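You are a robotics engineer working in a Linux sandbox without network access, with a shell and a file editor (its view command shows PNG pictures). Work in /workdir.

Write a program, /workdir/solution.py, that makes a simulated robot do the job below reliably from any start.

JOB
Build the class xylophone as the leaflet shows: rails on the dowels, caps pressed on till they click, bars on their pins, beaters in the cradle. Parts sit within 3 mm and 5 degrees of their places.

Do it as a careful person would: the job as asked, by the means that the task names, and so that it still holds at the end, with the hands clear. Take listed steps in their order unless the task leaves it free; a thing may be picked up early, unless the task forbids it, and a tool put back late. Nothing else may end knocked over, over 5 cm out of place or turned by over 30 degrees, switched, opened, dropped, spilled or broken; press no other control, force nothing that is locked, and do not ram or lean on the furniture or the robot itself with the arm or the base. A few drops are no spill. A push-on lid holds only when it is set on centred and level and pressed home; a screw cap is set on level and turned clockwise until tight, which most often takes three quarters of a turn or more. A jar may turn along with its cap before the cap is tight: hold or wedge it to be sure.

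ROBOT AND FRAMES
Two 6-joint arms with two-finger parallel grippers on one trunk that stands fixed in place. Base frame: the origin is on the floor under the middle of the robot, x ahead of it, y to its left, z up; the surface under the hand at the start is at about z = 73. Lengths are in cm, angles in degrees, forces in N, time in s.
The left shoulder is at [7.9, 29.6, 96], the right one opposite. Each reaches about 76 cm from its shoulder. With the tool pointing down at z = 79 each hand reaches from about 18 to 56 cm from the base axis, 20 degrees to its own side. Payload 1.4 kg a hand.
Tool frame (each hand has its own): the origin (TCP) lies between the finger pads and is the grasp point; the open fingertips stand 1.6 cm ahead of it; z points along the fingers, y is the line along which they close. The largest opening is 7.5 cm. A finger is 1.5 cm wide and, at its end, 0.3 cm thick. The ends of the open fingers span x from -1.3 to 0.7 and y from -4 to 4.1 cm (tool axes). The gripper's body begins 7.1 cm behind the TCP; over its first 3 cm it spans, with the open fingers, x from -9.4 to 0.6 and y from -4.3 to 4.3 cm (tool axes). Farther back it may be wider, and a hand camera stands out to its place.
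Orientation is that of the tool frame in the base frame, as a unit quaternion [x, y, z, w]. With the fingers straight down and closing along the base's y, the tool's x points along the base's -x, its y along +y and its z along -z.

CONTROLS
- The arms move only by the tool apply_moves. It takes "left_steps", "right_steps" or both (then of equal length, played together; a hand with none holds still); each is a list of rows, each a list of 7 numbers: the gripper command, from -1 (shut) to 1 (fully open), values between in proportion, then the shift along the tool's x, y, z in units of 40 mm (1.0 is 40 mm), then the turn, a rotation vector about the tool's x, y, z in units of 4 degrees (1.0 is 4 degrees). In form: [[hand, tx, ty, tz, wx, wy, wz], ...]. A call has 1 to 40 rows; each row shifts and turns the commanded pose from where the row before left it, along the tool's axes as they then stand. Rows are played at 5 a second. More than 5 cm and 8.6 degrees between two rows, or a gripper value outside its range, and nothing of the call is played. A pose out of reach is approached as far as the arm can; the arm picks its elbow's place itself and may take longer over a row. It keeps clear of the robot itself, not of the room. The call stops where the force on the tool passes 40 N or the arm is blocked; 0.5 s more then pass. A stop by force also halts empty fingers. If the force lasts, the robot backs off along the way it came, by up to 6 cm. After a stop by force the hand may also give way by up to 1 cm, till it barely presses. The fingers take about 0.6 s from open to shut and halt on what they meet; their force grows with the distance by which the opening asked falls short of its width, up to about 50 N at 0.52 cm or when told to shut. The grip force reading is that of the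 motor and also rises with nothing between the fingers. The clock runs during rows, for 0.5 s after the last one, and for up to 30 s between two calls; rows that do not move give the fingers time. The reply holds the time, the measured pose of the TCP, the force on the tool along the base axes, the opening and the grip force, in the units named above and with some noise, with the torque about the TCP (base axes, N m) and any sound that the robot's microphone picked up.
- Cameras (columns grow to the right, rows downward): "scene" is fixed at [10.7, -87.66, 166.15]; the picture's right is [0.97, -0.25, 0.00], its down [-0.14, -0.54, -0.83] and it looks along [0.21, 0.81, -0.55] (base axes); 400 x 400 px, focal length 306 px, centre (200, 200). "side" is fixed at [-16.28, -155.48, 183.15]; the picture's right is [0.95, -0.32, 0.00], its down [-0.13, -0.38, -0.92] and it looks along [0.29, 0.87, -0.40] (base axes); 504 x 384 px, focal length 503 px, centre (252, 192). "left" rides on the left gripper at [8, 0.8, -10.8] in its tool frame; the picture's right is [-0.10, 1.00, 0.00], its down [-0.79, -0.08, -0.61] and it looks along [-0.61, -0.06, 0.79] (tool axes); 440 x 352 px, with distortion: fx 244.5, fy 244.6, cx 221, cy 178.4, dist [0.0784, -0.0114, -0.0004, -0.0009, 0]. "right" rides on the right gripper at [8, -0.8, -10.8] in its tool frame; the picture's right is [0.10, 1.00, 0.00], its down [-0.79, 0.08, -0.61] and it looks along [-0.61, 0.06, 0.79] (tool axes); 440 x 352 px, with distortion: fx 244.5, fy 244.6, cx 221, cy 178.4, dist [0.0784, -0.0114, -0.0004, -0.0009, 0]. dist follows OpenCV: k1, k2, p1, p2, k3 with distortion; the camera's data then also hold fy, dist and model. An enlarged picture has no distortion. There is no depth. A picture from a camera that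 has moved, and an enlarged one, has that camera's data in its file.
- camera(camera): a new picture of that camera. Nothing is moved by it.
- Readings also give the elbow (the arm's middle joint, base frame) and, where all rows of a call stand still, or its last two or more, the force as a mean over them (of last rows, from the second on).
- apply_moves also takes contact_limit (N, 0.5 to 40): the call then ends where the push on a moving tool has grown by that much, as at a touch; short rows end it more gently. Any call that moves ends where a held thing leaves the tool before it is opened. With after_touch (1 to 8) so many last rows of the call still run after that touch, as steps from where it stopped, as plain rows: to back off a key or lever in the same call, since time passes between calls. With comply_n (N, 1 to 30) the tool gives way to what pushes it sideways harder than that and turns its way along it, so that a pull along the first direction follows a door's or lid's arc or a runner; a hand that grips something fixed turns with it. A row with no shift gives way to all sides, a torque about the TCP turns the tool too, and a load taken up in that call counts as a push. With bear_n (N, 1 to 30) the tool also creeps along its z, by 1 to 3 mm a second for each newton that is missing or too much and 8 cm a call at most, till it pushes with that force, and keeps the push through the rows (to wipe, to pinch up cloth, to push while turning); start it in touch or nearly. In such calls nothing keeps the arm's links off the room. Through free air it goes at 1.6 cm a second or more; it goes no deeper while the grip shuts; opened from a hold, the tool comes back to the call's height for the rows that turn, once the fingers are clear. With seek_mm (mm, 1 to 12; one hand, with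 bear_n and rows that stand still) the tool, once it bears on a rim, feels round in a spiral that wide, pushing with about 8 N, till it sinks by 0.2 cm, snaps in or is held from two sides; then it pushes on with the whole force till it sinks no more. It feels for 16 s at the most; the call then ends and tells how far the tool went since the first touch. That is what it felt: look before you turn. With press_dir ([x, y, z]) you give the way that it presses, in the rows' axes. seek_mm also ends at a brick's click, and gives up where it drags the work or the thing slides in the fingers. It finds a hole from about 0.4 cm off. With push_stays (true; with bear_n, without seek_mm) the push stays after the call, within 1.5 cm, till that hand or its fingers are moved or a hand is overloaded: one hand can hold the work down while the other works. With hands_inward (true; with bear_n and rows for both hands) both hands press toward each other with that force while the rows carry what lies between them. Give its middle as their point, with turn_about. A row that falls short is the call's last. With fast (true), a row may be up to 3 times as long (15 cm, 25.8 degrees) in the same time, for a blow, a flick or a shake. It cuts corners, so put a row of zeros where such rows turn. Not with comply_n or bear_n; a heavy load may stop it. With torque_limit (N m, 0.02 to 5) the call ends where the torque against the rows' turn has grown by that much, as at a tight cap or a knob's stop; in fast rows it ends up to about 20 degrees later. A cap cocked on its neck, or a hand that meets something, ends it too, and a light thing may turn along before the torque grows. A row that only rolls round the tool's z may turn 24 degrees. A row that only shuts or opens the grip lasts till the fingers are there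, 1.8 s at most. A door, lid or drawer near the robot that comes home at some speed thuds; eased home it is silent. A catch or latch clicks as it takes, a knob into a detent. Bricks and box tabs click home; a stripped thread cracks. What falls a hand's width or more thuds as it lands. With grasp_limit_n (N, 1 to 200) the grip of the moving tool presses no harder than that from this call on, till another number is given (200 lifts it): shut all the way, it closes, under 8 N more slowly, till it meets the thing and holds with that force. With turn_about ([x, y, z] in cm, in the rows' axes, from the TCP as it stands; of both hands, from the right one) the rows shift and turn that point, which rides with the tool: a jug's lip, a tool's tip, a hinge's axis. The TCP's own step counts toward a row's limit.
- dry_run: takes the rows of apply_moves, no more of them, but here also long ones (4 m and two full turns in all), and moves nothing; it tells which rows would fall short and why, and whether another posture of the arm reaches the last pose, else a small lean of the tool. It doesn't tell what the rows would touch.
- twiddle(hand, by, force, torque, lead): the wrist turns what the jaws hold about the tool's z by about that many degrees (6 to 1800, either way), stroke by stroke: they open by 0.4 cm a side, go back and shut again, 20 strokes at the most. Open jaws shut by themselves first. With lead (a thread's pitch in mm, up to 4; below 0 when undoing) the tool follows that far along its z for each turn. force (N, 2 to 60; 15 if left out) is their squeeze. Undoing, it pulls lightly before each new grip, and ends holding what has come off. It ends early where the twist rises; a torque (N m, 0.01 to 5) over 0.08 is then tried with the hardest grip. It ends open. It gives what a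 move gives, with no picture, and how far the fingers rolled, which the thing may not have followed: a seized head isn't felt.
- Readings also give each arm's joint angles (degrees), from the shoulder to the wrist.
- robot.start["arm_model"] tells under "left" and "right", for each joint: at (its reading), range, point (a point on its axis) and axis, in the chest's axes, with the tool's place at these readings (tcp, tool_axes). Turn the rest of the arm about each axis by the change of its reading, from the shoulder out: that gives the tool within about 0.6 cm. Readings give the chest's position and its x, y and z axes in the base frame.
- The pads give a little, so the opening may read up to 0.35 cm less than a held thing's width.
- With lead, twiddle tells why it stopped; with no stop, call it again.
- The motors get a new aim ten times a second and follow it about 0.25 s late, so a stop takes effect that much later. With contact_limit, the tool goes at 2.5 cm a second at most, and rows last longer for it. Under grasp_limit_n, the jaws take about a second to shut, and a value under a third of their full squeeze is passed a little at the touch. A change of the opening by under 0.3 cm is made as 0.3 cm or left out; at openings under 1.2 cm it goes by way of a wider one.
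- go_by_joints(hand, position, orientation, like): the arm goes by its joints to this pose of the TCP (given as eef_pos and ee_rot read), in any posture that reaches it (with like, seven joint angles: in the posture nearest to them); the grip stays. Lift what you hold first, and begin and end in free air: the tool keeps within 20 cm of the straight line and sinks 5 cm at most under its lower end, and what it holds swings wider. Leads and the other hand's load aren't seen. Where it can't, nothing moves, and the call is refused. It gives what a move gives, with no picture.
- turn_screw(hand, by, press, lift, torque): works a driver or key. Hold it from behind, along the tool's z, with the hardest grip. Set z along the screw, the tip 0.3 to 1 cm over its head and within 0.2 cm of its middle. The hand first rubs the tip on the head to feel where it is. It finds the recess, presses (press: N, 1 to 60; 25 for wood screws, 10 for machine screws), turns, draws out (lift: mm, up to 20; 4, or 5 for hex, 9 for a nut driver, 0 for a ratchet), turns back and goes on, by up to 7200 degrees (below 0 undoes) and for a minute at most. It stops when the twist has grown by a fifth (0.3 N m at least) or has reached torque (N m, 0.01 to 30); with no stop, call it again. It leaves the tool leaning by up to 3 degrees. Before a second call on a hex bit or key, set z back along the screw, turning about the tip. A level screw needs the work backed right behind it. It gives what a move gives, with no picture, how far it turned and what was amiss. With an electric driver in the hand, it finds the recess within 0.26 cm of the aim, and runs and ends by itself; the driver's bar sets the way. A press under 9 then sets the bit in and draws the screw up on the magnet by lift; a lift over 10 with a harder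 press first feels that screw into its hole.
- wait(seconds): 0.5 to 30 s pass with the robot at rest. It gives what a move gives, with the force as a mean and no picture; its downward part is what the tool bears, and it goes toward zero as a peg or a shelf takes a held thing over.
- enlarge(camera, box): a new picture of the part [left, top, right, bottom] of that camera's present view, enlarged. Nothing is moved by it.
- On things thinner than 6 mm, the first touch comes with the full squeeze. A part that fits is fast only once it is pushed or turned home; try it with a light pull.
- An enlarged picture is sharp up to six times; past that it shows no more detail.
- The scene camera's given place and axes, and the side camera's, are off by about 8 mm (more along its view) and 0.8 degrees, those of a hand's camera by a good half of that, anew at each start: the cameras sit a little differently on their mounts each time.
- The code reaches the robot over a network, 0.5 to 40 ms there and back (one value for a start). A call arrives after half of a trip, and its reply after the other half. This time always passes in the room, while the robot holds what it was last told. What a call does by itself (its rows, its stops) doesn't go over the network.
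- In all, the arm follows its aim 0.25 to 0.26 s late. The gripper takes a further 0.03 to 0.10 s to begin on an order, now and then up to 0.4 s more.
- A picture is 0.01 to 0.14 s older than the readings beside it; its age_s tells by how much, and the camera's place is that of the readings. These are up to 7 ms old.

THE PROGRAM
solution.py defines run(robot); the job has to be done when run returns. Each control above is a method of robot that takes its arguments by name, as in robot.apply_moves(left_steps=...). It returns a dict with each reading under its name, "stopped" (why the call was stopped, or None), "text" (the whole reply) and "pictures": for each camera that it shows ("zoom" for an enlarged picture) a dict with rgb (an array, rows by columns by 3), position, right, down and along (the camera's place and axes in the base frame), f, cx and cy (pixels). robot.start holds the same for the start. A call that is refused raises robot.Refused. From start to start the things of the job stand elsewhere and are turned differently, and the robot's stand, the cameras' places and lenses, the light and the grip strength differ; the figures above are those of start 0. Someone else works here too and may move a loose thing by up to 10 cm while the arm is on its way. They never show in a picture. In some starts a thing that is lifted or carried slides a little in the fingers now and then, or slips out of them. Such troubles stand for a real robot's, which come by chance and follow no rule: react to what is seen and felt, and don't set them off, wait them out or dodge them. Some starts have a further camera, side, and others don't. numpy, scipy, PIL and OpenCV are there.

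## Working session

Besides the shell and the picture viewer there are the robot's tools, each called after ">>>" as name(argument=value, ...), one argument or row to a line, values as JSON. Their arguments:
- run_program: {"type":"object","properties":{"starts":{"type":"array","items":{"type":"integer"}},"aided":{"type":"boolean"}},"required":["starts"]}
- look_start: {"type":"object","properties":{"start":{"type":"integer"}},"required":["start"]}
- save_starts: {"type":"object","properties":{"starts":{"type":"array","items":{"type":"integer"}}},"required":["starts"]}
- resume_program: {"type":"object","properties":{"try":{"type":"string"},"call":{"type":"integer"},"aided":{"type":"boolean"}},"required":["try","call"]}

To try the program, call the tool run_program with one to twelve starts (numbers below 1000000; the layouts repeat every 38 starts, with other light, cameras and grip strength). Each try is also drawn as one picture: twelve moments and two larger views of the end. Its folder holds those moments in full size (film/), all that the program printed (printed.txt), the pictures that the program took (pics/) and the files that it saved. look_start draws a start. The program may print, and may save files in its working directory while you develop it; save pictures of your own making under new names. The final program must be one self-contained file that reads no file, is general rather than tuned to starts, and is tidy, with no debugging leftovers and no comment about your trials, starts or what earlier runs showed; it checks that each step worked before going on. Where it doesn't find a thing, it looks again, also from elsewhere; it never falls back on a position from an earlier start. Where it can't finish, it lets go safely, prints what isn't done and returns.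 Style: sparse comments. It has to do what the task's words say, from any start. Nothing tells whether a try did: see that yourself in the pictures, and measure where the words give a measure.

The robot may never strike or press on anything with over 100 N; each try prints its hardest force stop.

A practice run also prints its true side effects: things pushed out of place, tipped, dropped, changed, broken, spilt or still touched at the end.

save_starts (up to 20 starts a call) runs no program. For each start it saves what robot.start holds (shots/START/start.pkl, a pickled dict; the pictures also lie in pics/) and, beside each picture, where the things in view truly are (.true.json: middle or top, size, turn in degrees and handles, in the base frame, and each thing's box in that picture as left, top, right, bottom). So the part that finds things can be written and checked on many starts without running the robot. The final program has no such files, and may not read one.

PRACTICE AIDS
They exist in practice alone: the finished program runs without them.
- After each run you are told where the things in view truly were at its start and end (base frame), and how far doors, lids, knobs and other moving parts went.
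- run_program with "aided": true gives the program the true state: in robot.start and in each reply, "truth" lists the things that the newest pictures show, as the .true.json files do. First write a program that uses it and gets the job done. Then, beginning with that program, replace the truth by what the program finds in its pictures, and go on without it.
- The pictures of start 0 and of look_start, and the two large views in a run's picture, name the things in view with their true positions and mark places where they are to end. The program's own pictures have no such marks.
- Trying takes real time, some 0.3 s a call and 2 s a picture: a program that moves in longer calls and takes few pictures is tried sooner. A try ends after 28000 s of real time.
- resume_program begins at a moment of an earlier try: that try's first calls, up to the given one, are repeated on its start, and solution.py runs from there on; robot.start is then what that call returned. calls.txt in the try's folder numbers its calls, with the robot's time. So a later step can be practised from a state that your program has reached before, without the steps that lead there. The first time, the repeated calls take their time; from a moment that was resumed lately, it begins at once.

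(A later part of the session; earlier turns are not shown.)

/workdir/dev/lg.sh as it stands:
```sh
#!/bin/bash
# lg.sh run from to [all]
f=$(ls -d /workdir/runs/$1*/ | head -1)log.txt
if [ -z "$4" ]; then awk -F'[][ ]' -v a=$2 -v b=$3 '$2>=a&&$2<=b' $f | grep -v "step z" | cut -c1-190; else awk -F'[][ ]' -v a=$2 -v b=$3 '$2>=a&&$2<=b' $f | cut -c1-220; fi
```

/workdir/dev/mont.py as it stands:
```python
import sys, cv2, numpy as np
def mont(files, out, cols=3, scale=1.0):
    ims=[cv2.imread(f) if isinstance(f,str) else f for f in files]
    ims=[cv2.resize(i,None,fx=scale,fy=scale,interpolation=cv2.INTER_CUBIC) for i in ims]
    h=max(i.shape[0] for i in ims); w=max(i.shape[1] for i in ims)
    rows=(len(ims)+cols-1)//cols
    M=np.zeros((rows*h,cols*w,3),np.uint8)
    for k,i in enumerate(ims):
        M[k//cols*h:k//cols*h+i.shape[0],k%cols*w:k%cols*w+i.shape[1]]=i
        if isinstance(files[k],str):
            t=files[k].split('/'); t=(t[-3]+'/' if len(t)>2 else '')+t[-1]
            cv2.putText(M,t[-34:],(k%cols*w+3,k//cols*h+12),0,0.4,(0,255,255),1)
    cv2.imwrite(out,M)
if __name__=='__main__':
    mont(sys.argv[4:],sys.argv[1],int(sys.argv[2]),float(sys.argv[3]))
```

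View /workdir/tmp/a.png

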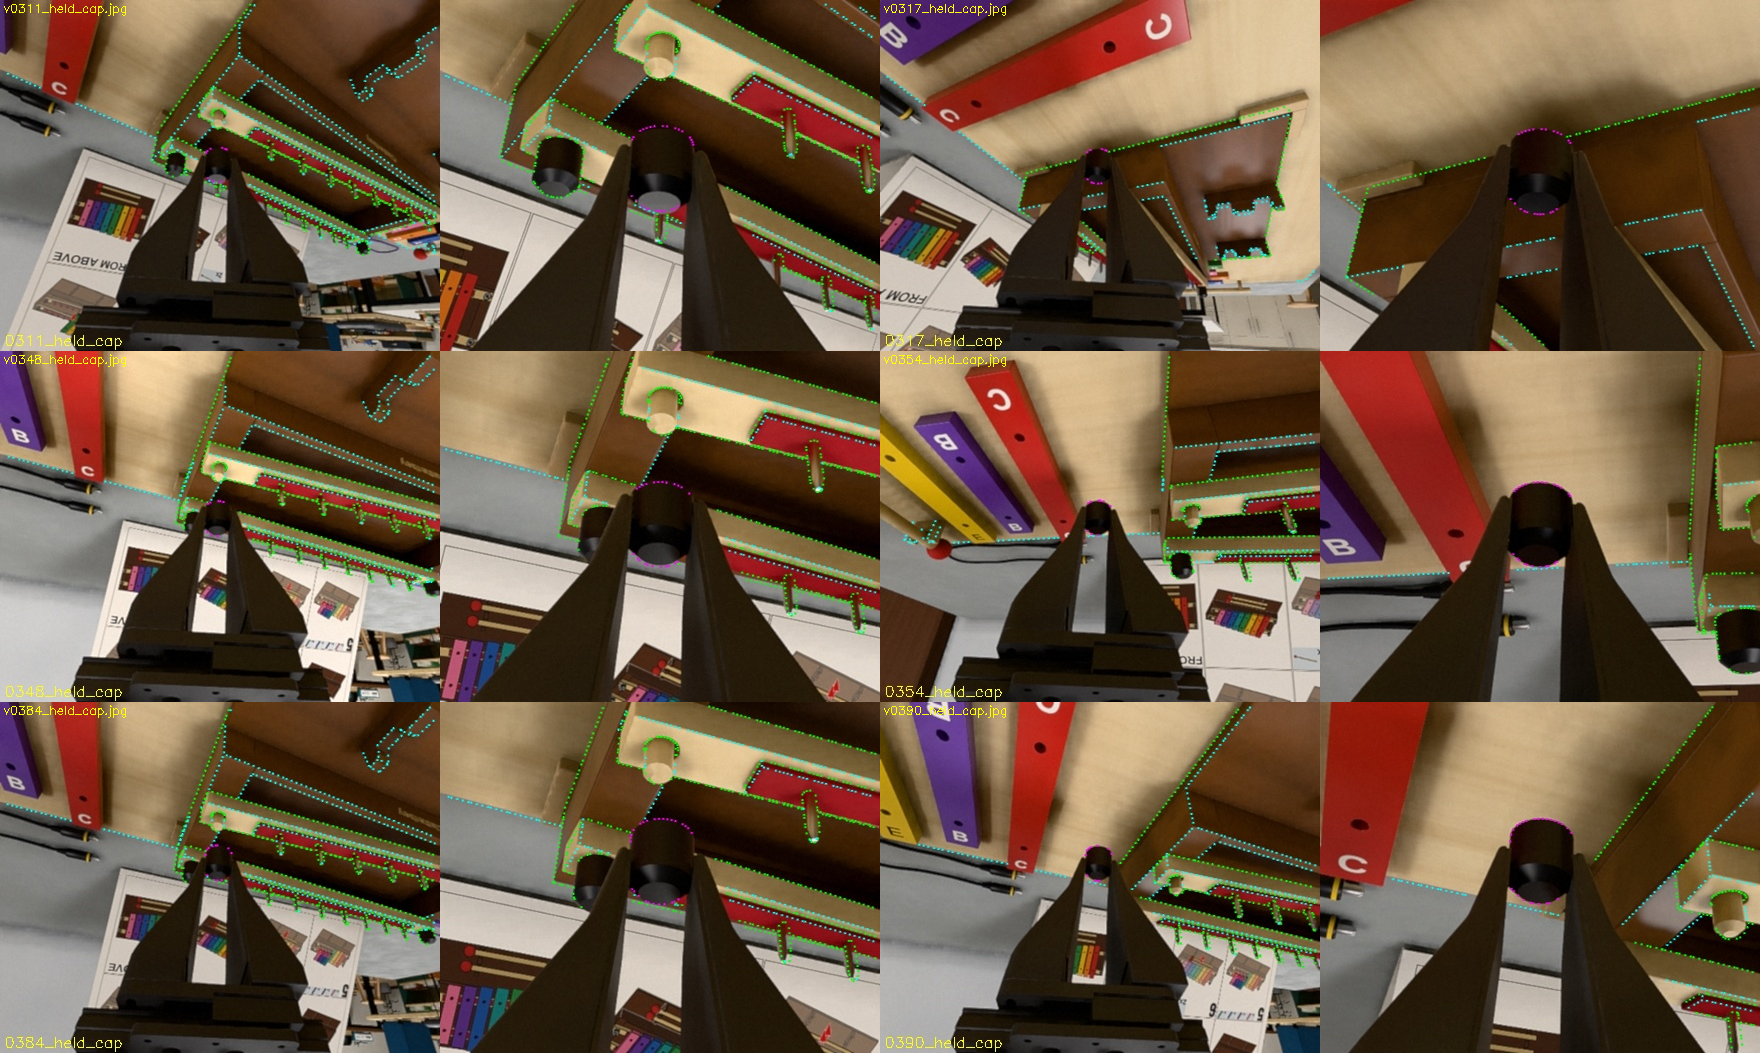

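```bash
cd /workdir/runs; ../dev/lg.sh 028_start189 892 912 all | cut -c1-200; cat 028_start247/printed.txt | cut -c1-700; ../dev/lg.sh 028_start247 160 262 all | grep -v "reg " | cut -c1-200; sed -n 236,243p 028_start247/calls.txt | cut -c1-250
```

```text
[892 1010] PICK beater left at [53.14 44.71 76.12] up [-0.  0.  1.] pitch 10 yaw 0 cost 0.3 open 1.1+1.5 to [47.02  4.5  76.85] up [0.   0.17 0.98] cpu 0
[893 1012]   fingers 2.60 -> 2.59
[898 1015]   reg l OK 0.62/52 [ 0.01 -0.05 -0.03] [-0.02  0.03  0.06] sd [0.05 0.03 0.04]
[898 1015]   see lying beater 1 [0.84]  [0.05 0.01 0.  ] [ 0.   -0.05  0.02] box [ 0.18 40.22  1.92] tilt 0.0 truth-est [ 0.88 -0.52 -0.02] yaw 91/0.1 tilt 90
[900 1018]      step z 78.11 [ 0.11 -0.01 -0.19] [ 0.04 -0.48 -0.04] F [2. 2. 1.] | aim [-0.09  1.47  0.18 -1.48  0.04  0.04] went [ 0.07  0.58  0.3  -1.48  0.04 -0.04]
[901 1018]      step z 77.73 [-0.05 -0.02  0.08] [ 0.13 -0.33 -0.11] F [1. 1. 2.] | aim [-0.09  1.32  0.18 -0.27 -0.51  0.04] went [ 0.06  0.16  0.66 -0.69 -0.12  0.09]
[902 1019]      step z 76.95 [-0.07 -0.04 -0.24] [ 0.02 -0.06 -0.06] F [ 0. -0.  1.] | aim [-0.09  1.76  0.18 -1.29 -0.15  0.04] went [-0.03  1.03  0.02 -0.76  0.02 -0.06]
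[906 1021]   reg l FAIL 0.61/20 [0. 0. 0.] [0. 0. 0.] sd [0.06 0.08 0.05]
[906 1021]   see lying beater 0 [0.0]  [0. 0. 0.] [0. 0. 0.] box [ 0.18 40.22  1.92] tilt 0.0 truth-est [ 0.88 -0.52 -0.02] yaw 91/0.1 tilt 90
[907 1023]   fingers 0.00 -> 0.96
[908 1024] PUT beater [-5.98  0.    2.65]
rai@55 rai@98 cap@160 lose cap [181 fingers didn't close on cap] [240 stopped in row 5 (left hand): arm was blocked;] cap@243 cap@288 cap@338 set90 lose cap set20 lose cap red@458 ora@500 set0 [547 stopped in row 5 (right hand): held thing left] lose orange yel@599 gre@642 set0 tea@714 blu@756 set0 pur@829 pin@873 set0 bea@951 bea@997 | looks 10 real 1430
[160 197]   see lying rail 1 [0.86]  [-0.05  0.01  0.01] [-0.07 -0.26  0.02] box [0.17 0.01 4.01] tilt 0.3 truth-est [ 3.83 -4.01 -0.05] yaw -86/93.6 tilt 0
[160 197] PICK cap left at [43.73 28.22 74.19] up [0. 0. 1.] pitch 45 yaw 15 cost 5.9 open 1.6+1.5 to [59.23  8.7  79.35] up [0. 0. 1.] cpu 14
[162 217]   fingers 3.06 -> 3.04
[171 223]   detect cap 0.69 box [-6.25 34.97 -0.05] up [-0. -0.  1.] truth-est [ 3.95 -3.77  0.05] yaw 164/175.4 tilt 0
[171 223]   see lying cap 1 [0.62]  [ 0.17 -0.2  -0.02] [-0.01 -0.01  0.  ] box [-6.1  35.02 -0.02] tilt 0.0 truth-est [ 3.8  -3.82  0.02] yaw 164/-164.9 tilt 0
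[173 229]      step z 77.17 [-0.14 -0.07 -0.11] [ 0.11  0.14 -0.11] F [-1.  1.  2.] | aim [-0.09  1.74 -0.02 -1.89 -0.62  0.43] went [ 0.01  1.09 -0.06 -1.12  0.01  0.05]
[174 230]      step z 76.71 [-0.17 -0.07 -0.08] [ 0.16  0.29 -0.16] F [-1.  1.  2.] | aim [-0.09  1.56 -0.02 -1.61 -0.74  0.11] went [ 0.02  0.81  0.03 -0.69  0.02  0.05]
[175 230]      step z 76.32 [-0.12 -0.08 -0.06] [ 0.16  0.25 -0.18] F [-1.  1.  2.] | aim [-0.09  1.55 -0.02 -1.81 -0.87  0.11] went [ 0.03  0.82 -0.05 -0.81  0.    0.02]
[176 231]      step z 76.10 [0.11 0.08 0.06] [ 0.6  -0.47  0.32] F [-1.  1.  2.] | aim [-0.09  1.39 -0.02 -1.65 -0.99  0.11] went [-0.09  0.75  0.02 -1.38 -0.79  0.  ]
[180 233]   see lying cap 1 [0.8]  [-0.33  0.36 -0.03] [-0.02 -0.01  0.  ] box [-6.43 35.39 -0.05] tilt 0.1 truth-est [ 4.13 -4.19  0.05] yaw 164/-164.9 tilt 0
[181 235]   fingers 0.00 -> 0.00
[181 235] LOSE cap
[181 235] TROUBLE the fingers didn't close on the cap
[182 236]   fingers 0.50 -> 0.60
[183 238] LOOK [-6.43 35.39  0.  ] 19 0.72
[185 244]   fingers 7.50 -> 7.45
[189 246]   detect cap 0.91 box [-4.98 35.66 -0.01] up [ 0. -0.  1.] truth-est [ 3.98 -4.06  0.01] yaw 171/140.7 tilt 0
[189 246]    missing []
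[189 246] PICK cap left at [45.02 28.66 74.19] up [ 0. -0.  1.] pitch 45 yaw 6 cost 6.0 open 1.6+1.5 to [59.23  8.7  79.35] up [0. 0. 1.] cpu 15
[190 263]   fingers 3.06 -> 3.04
[195 270]   see lying cap 1 [0.86]  [-0.08  0.16 -0.02] [ 0.   -0.01 -0.  ] box [-5.05 35.83 -0.03] tilt 0.0 truth-est [ 4.05 -4.23  0.03] yaw 171/140.7 tilt 0
[197 272]      step z 77.08 [-0.2   0.08 -0.19] [-0.16  0.34  0.01] F [ 0. -1.  1.] | aim [ 0.09  1.58 -0.02 -1.79  0.59 -0.08] went [ 0.05  1.04 -0.   -0.77  0.31  0.02]
[198 273]      step z 76.71 [-0.03 -0.01 -0.01] [-0.37 -0.03 -0.11] F [0. 0. 2.] | aim [ 0.09  1.47 -0.02 -2.06  0.4  -0.08] went [-0.02  0.91 -0.08 -1.24  0.18 -0.02]
[199 274]      step z 76.25 [-0.08  0.04 -0.12] [-0.33  0.15 -0.03] F [-3.  0.  2.] | aim [ 0.09  1.27 -0.02 -1.46 -0.02 -0.08] went [ 0.04  0.81 -0.01 -0.62 -0.04 -0.03]
[200 275]      step z 76.08 [0.07 0.04 0.05] [-0.39 -0.28 -0.02] F [-1.  0.  2.] | aim [ 0.09  1.04 -0.02 -1.47 -0.02 -0.08] went [ 0.04  0.53  0.01 -0.98  0.01  0.03]
[205 277]   detect cap 0.94 box [-5.06 35.82 -0.02] up [-0. -0.  1.] truth-est [ 4.06 -4.22  0.02] yaw 171/-179.0 tilt 0
[205 277]   see lying cap 1 [0.62]  [-0.   -0.01  0.01] [ 0.01 -0.03 40.27] box [-5.06 35.82 -0.02] tilt 0.0 truth-est [ 4.06 -4.22  0.02] yaw 171/-179.0 tilt 0
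[206 280]   fingers 0.00 -> 1.45
[207 282] PUT cap [ 9.23 15.7   5.15]
[212 289]   see held cap 1 [0.98] [-0.02  0.   -0.04] [-0.14 -0.14  0.  ] box [ 9.29 15.57  8.55] tilt 0.4
[213 290]      step z 84.61 [0.04 0.05 0.25] [ 0.39 -0.33  0.24] F [-6.  3.  1.] | aim [-0.09  0.96 -0.33  0.1  -0.67  0.86] went [ 0.    0.06  0.19 -0.03 -0.37  0.53]
[214 291]      step z 84.37 [ 0.12 -0.04  0.15] [ 0.39 -0.1   0.23] F [-8.  4.  1.] | aim [-0.09  1.13 -0.9   0.1   0.51  0.11] went [-0.04  0.77 -1.08  0.51  0.04 -0.08]
[215 292]      step z 84.12 [ 0.03 -0.04  0.19] [0.41 0.12 0.11] F [-11.   4.   0.] | aim [-0.09  0.98 -0.25  0.1   0.46  0.5 ] went [ 0.    0.09  0.29 -0.16  0.14  0.03]
[216 293]      step z 84.00 [0.03 0.02 0.24] [0.69 0.12 0.1 ] F [-9.  5.  1.] | aim [-0.09  0.88 -0.25  0.1   0.06  0.51] went [-0.02  0.1  -0.    0.02 -0.19  0.18]
[217 294]      step z 83.75 [ 0.01 -0.    0.22] [0.68 0.37 0.1 ] F [-6.  4.  1.] | aim [-0.09  1.23 -0.84  0.1   0.47  0.13] went [ 0.01  0.39 -0.31  0.14  0.07 -0.07]
[218 294]      step z 83.74 [-0.01  0.01  0.34] [0.68 0.36 0.1 ] F [-3.  2.  1.] | aim [-0.09  1.11 -0.74  0.1   0.08  0.13] went [ 0.01 -0.08  0.19 -0.11  0.    0.01]
[219 295]      step z 83.50 [-0.02  0.02  0.11] [0.83 0.56 0.05] F [-6.  3.  1.] | aim [-0.09  1.27 -0.93  0.1   0.08  0.13] went [ 0.04  0.36 -0.3   0.19 -0.    0.07]
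[220 296]      step z 83.10 [ 0.07 -0.03  0.04] [0.83 0.8  0.13] F [-4.  2.  1.] | aim [-0.09  1.44 -1.05  0.1   0.08  0.13] went [-0.    0.93 -1.02  0.31  0.   -0.12]
[223 297]   see held cap 1 [0.98] [-0.  0.  0.] [-0.05  0.    0.  ] box [ 9.21 15.64  6.93] tilt 1.1
[224 298]      step z 82.70 [-0.04  0.02 -0.08] [1.17 1.06 0.2 ] F [-1.  1.  0.] | aim [-0.09  1.12 -0.23 -0.82 -0.6   0.49] went [ 0.05  0.55 -0.2   0.11 -0.24  0.03]
[225 299]      step z 82.66 [ 0.07 -0.03  0.33] [0.97 0.66 0.24] F [-3.  2.  2.] | aim [-0.09  1.11 -0.23 -1.05 -0.16  0.13] went [-0.07 -0.04  0.4  -0.81 -0.01 -0.06]
[226 300]      step z 82.49 [ 0.04 -0.04  0.19] [1.04 0.83 0.12] F [-4.  2.  1.] | aim [-0.09  1.01 -0.23 -0.24  0.47  0.53] went [-0.02  0.2  -0.11  0.1   0.09  0.09]
[227 300]      step z 82.22 [ 0.03 -0.04  0.26] [1.08 1.09 0.17] F [-9.  4. -0.] | aim [-0.09  1.25 -0.23 -0.91  0.08  0.13] went [ 0.01  0.49 -0.48  0.24  0.   -0.08]
[228 301]      step z 82.15 [ 0.06 -0.06  0.2 ] [ 0.55 -0.23  0.03] F [ 6. -3.  1.] | aim [-0.09 -2.13  4.39 -4.24  0.08  0.5 ] went [ 0.03 -1.49  3.88 -3.82  0.07  0.11]
[229 302]      step z 82.15 [ 0.03 -0.05  0.19] [ 0.54 -0.27  0.03] F [ 6. -2.  1.] | aim [-0.09 -0.13  0.77 -0.95  0.08  0.13] went [ 0.   -0.15  0.33 -0.21 -0.01  0.01]
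[230 303]      bear [-0. -0. -3.] [58.58  9.   81.83] F [-2.1   1.08  2.74] gap 1.45 
[231 304]      step z 81.95 [ 0.05 -0.08  0.55] [ 0.53 -0.11 -0.02] F [-0. -0.  1.] | aim [-0.09 -0.13  1.51 -2.2   0.08  0.13] went [ 0.05 -0.13  0.23 -0.54  0.15 -0.  ]
[232 305]      step z 81.85 [0.04 0.   0.44] [ 0.64 -0.24  0.17] F [ 2. -0.  1.] | aim [-0.09 -0.13  1.62 -2.   -0.57  0.13] went [-0.05 -0.16  0.61 -0.52 -0.25 -0.02]
[233 306]      step z 81.74 [-0.02 -0.08  0.34] [ 0.37 -0.29 -0.07] F [ 1. -0.  1.] | aim [-0.09 -0.13  1.38 -1.83  0.48  0.13] went [ 0.15 -0.13  0.59 -0.6   0.33  0.  ]
[234 306]      step z 81.71 [ 0.02 -0.02  0.31] [ 0.51 -0.34  0.11] F [0. 0. 0.] | aim [-0.09 -0.13  1.09 -1.53 -0.65  0.13] went [-0.03  0.06 -0.05 -0.   -0.23 -0.02]
[235 307]      step z 81.68 [ 0.01 -0.02  0.27] [ 0.49 -0.44  0.08] F [ 4. -1.  2.] | aim [-0.09 -0.13  1.03 -1.42 -0.16  0.13] went [-0.05 -0.1   0.33 -0.33  0.01  0.03]
[238 308]   see held cap 1 [0.98] [-0.01 -0.    0.  ] [-0.07 -0.02 -0.  ] box [ 9.35 15.56  5.51] tilt 0.6
[239 310]      bear [ -0.  -0. -10.] [58.59  8.99 81.32] F [-6.08  2.69  9.38] gap 1.45 
[240 312]    REPLY {'stopped': 'stopped in row 5 (left hand): the arm was blocked; the commanded pose is now the measured one', 'heard': 'snap', 'stopped in row 5 (left hand)': 'the arm was blocked; t
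[240 312] TROUBLE stopped in row 5 (left hand): the arm was blocked; the commanded pose is now the measured one
[241 314]      bear [-0. -0. -0.] [58.7   8.9  81.35] F [ 1.5  -0.35  0.73] gap 1.45 CLICK
[242 315]   fingers 1.95 -> 1.96
[243 317] PICK cap right at [ 40.47 -42.6   74.19] up [0. 0. 1.] pitch 25 yaw 9 cost 1.2 open 1.6+1.5 to [ 57.28 -22.7   79.35] up [0. 0. 1.] cpu 6
[245 329]   fingers 3.06 -> 3.01
[250 334]   see lying cap 1 [1.0]  [ 0.07 -0.02  0.01] [ 0.01  0.   -0.  ] box [ -9.46 -35.62   0.  ] tilt 0.0 truth-est [ 3.86 -3.98 -0.  ] yaw 142/114.4 tilt 0
[252 337]      step z 77.52 [-0.08  0.04 -0.02] [ 0.27  0.13 -0.07] F [ 1. -1.  2.] | aim [-0.02  1.62  0.06 -1.34 -0.2   0.37] went [ 0.02  0.77  0.04 -0.91  0.03  0.22]
[253 338]      step z 77.20 [ 0.08 -0.02  0.12] [ 0.18 -0.15 -0.04] F [-0. -0.  1.] | aim [-0.02  1.56  0.06 -1.13 -0.2   0.04] went [ 0.03  0.58  0.01 -0.88 -0.04 -0.02]
[254 339]      step z 76.47 [-0.19  0.11 -0.23] [ 0.61  0.7  -0.08] F [-1.  0.  0.] | aim [-0.02  1.64  0.06 -0.73 -0.2   0.04] went [-0.05  1.11 -0.03 -0.12  0.    0.05]
[255 339]      step z 76.07 [-0.18  0.07 -0.14] [0.46 0.7  0.19] F [-0.  1.  1.] | aim [-0.02  1.25  0.06 -1.34 -0.2  -0.39] went [ 0.06  0.63  0.09 -0.72  0.03 -0.31]
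[258 340]   see lying cap 1 [1.0]  [0.   0.02 0.02] [ 0.  0. -0.] box [ -9.46 -35.6    0.02] tilt 0.0 truth-est [ 3.86 -4.   -0.02] yaw 142/114.4 tilt 0
[259 342]   fingers 0.00 -> 1.50
[260 344] PUT cap [  7.28 -15.7    5.15]
236 308.1 s wait
237 308.1 s enlarge
238 308.2 s enlarge
239 310.1 s apply_moves
240 312.2 s apply_moves
241 313.8 s apply_moves
242 314.7 s apply_moves
243 316.9 s apply_moves
```

```bash
cd /workdir/runs/028_start247; python3 ../../dev/mont.py /workdir/tmp/a.png 2 1 v0171_lying* v0180_lying* v0195_lying* v0205_lying* ../028_start189/v0884_lying* ../028_start189/v0906_lying*; ../../dev/lg.sh 028_start247 160 206 | grep "reg "
```

```text
[160 197]   reg r OK 0.84/560 [ 0.01 -0.   -0.06] [-0.05  0.08  0.05] sd [0.02 0.03 0.02]
[167 223]   reg l FAIL 0.60/67 [0. 0. 0.] [0. 0. 0.] sd [0.34 0.15 0.18]
[180 233]   reg l OK 0.75/75 [-1.02  0.25  0.58] [-0.16 -0.12 -0.02] sd [0.07 0.04 0.03]
[188 246]   reg l OK 0.83/245 [ 0.02 -0.01  0.  ] [ 0.06 -0.02  0.03] sd [0.06 0.06 0.06]
[195 270]   reg l OK 0.66/92 [0.03 0.   0.09] [ 0.04 -0.41  0.02] sd [0.06 0.03 0.03]
[204 277]   reg l OK 0.71/73 [-0.01  0.07  0.03] [ 0.02 -0.07  0.06] sd [0.06 0.03 0.02]
```

View /workdir/tmp/a.png

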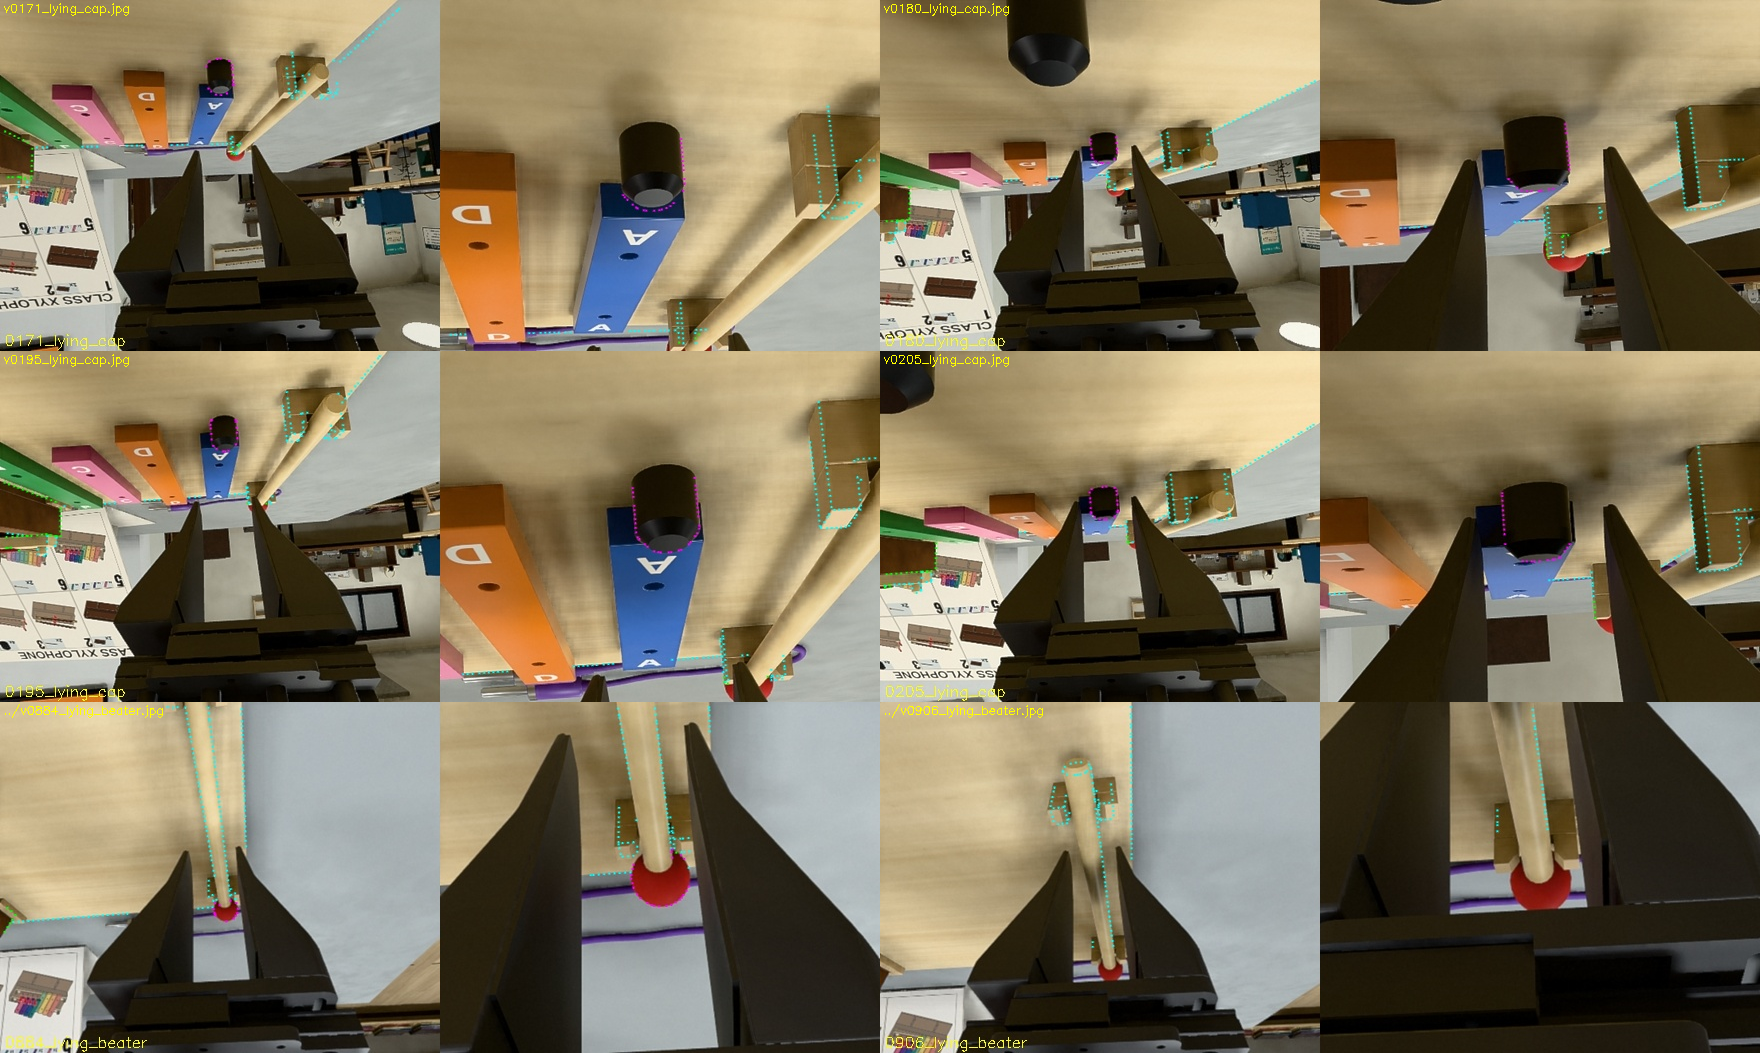

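```bash
cd /workdir/runs; cat 028_start252/printed.txt | cut -c1-700; grep -v "step z\|bear\|fingers [0-9]" 028_start252/log.txt | grep -B4 -A1 "TROUBLE" | cut -c1-200;  grep "beater" 028_start252/log.txt | tail -12 | cut -c1-200; for k in 184 189 228 247 256 257; do grep "see lying beater" 028_start$k/log.txt | awk '{if ($0 ~ /-90.0/) print}' | cut -c1-200; done
```

```text
rai@58 set0 rai@132 cap@177 cap@223 cap@270 cap@328 red@374 set0 [407 red bar has moved] ora@451 yel@494 set0 gre@564 tea@608 blu@662 pur@716 pin@759 set0 bea@828 [845 beater has moved] [853 beater has moved] bea@896 set2 | looks 6 real 1294
[400 500] PICK red left at [ 33.5 -10.   74.2] up [0. 0. 1.] pitch 15 yaw -90 cost 0.3 open 2.5+1.5 to [51.74 16.2  79.62] up [0. 0. 1.] cpu 0
[407 517]   reg l OK 0.96/181 [-0.05  0.03  0.01] [ 0.03 -0.04 -0.01] sd [0.03 0.03 0.02]
[407 517]   detect red 0.95 box [-14.03 -21.87   0.04] up [0.01 0.   1.  ] truth-est [ 1.43 -1.02 -0.09] yaw 1/90.5 tilt 0
[407 517]   see lying red 1 [0.55]  [-0.03 -6.87  0.03] [  -0.1     0.64 -179.48] box [-14.03 -21.87   0.04] tilt 0.4 truth-est [ 1.43 -1.02 -0.09] yaw 1/90.5 tilt 0
[407 517] TROUBLE the red bar has moved
[409 522] PICK red left at [ 33.47 -16.87  74.24] up [-0.01 -0.    1.  ] pitch 25 yaw -89 cost 1.3 open 2.5+1.5 to [51.74 16.2  79.62] up [0. 0. 1.] cpu 0
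--
[836 976]   reg l OK 0.78/48 [-0.01  0.02 -0.  ] [-0.04  0.    0.05] sd [0.05 0.03 0.04]
[836 976]   see lying beater 1 [0.85]  [ 0.06 -0.03  0.03] [ 0.    0.01 -0.01] box [ 0.2  40.19  1.95] tilt 0.0 truth-est [ 1.36 -0.99 -0.05] yaw 91/-0.0 tilt 90
[845 982]   reg l FAIL 0.69/44 [0. 0. 0.] [0. 0. 0.] sd [0.06 0.09 0.05]
[845 982]   see lying beater 1 [0.63]  [0.11 1.1  0.01] [-0.    0.01 -6.37] box [ 0.31 41.29  1.96] tilt 0.0 truth-est [ 1.25 -2.   -0.06] yaw 91/-6.4 tilt 90
[845 982] TROUBLE the beater has moved
[847 986] PICK beater left at [47.81 46.29 76.16] up [-0. -0.  1.] pitch 10 yaw -6 cost 0.2 open 1.1+1.5 to [41.52  5.   76.85] up [0.   0.17 0.98] cpu 1
[853 991]   reg l OK 0.62/48 [-0.01 -0.05 -0.03] [-0.05  0.06 -0.01] sd [0.04 0.03 0.04]
[853 991]   see lying beater 1 [0.88]  [-0.13 -1.15  0.03] [0.02 0.12 6.39] box [ 0.18 40.14  1.99] tilt 0.1 truth-est [ 1.38 -0.94 -0.09] yaw 91/-0.0 tilt 90
[853 991] TROUBLE the beater has moved
[855 994] PICK beater left at [47.68 45.14 76.19] up [-0.  0.  1.] pitch 10 yaw -0 cost 0.2 open 1.1+1.5 to [41.52  5.   76.85] up [0.   0.17 0.98] cpu 0
[903 1046]   see lying beater 1 [0.83]  [ 0.16 -0.03  0.01] [-0.   -0.01  0.11] box [  0.16 -40.23   1.9 ] tilt 0.0 truth-est [ 1.29 -0.97  0.  ] yaw 91/0.1 tilt 90
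[914 1055]   see lying beater 1 [0.9]  [ 0.04 -0.03 -0.04] [ 0.   -0.13 -0.05] box [  0.2  -40.26   1.85] tilt 0.1 truth-est [ 1.26 -0.94  0.04] yaw 91/0.0 tilt 90
[916 1058] SET beater [-10.99 -27.02   0.82]
[921 1067]   see held beater 1 [0.82] [-0.03 -0.02  0.02] [-0.14 -0.06 -0.37] box [-11.44 -27.19   5.06] tilt 2.1
[927 1075] PICK beater right at [ 36.51 -22.02  75.02] up [0.03 0.   1.  ] pitch 10 yaw -60 cost 0.1 open 1.1+1.5 to [38.32  5.   76.85] up [0. 0. 1.] cpu 0
[934 1087]   see lying beater 1 [0.68]  [0.01 0.   0.01] [-0.01 -0.01  0.06] box [-10.98 -27.02   0.83] tilt 1.9 truth-est [ 1.4  -1.01  0.04] yaw 122/120.1 tilt 88
[942 1093]   see lying beater 1 [0.77]  [-0.04 -0.04  0.04] [-0.04 -0.02 -0.14] box [-11.02 -27.06   0.87] tilt 1.8 truth-est [ 1.44 -0.97  0.  ] yaw 122/119.9 tilt 88
[944 1096] PUT beater [-9.18  0.    2.65]
[950 1108]   see held beater 1 [0.58, 0.74, 0.8] [-0.03 -0.55  1.09] [-3.37 -0.   -0.28] box [-9.45 -0.45  6.61] tilt 3.4
[958 1114]   see held beater 1 [0.57, 1.0, 1.0] [ 0.04  0.67 -0.92] [ 3.58 -0.01  0.09] box [-9.15  0.63  3.3 ] tilt 4.1
[965 1118]   see held beater 1 [0.93] [ 0.   -0.03  0.  ] [0.36 0.   0.04] box [-9.08  0.18  2.96] tilt 1.0
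[971 1124]   see lying beater 1 [0.9]  [ 0.06 -0.    0.13] [ 0.32  0.   -0.12] box [-9.12 -0.    2.78] tilt 0.3 truth-est [ 1.42 -0.75 -0.08] yaw 0/-90.1 tilt 90
[1007 1134]   see lying beater 1 [1.0]  [-0.14  0.05  0.19] [-0.4   0.    0.03] box [-9.32  0.05  2.84] tilt 10.0 truth-est [ 0.92 -0.41 -0.15] yaw 0/-90.0 tilt 90
[841 993]   see lying beater 1 [0.89]  [-0.03  0.   -0.05] [-0.19 -0.    0.01] box [-6.01  0.    2.6 ] tilt 0.2 truth-est [0.41 1.64 0.1 ] yaw 0/-90.0 tilt 90
[1365 1745]   see lying beater 1 [0.88]  [-0.11 -0.11  0.11] [ 0.16  0.   -0.01] box [-9.29 -0.11  2.76] tilt 0.2 truth-est [ 0.39  1.46 -0.05] yaw 180/-90.0 tilt 90
[1041 1257]   see lying beater 1 [0.89]  [-0.13  0.01  0.04] [-0.03 -0.    0.02] box [-9.31  0.01  2.69] tilt 10.0 truth-est [ 3.91 -3.97  0.01] yaw 0/-90.0 tilt 90
[1633 2404]   see lying beater 1 [0.98]  [-0.15  0.   -0.04] [-0.39  0.    0.02] box [-9.33  0.    2.61] tilt 20.0 truth-est [ 1.53 -0.46  0.08] yaw 180/-90.0 tilt 90
```

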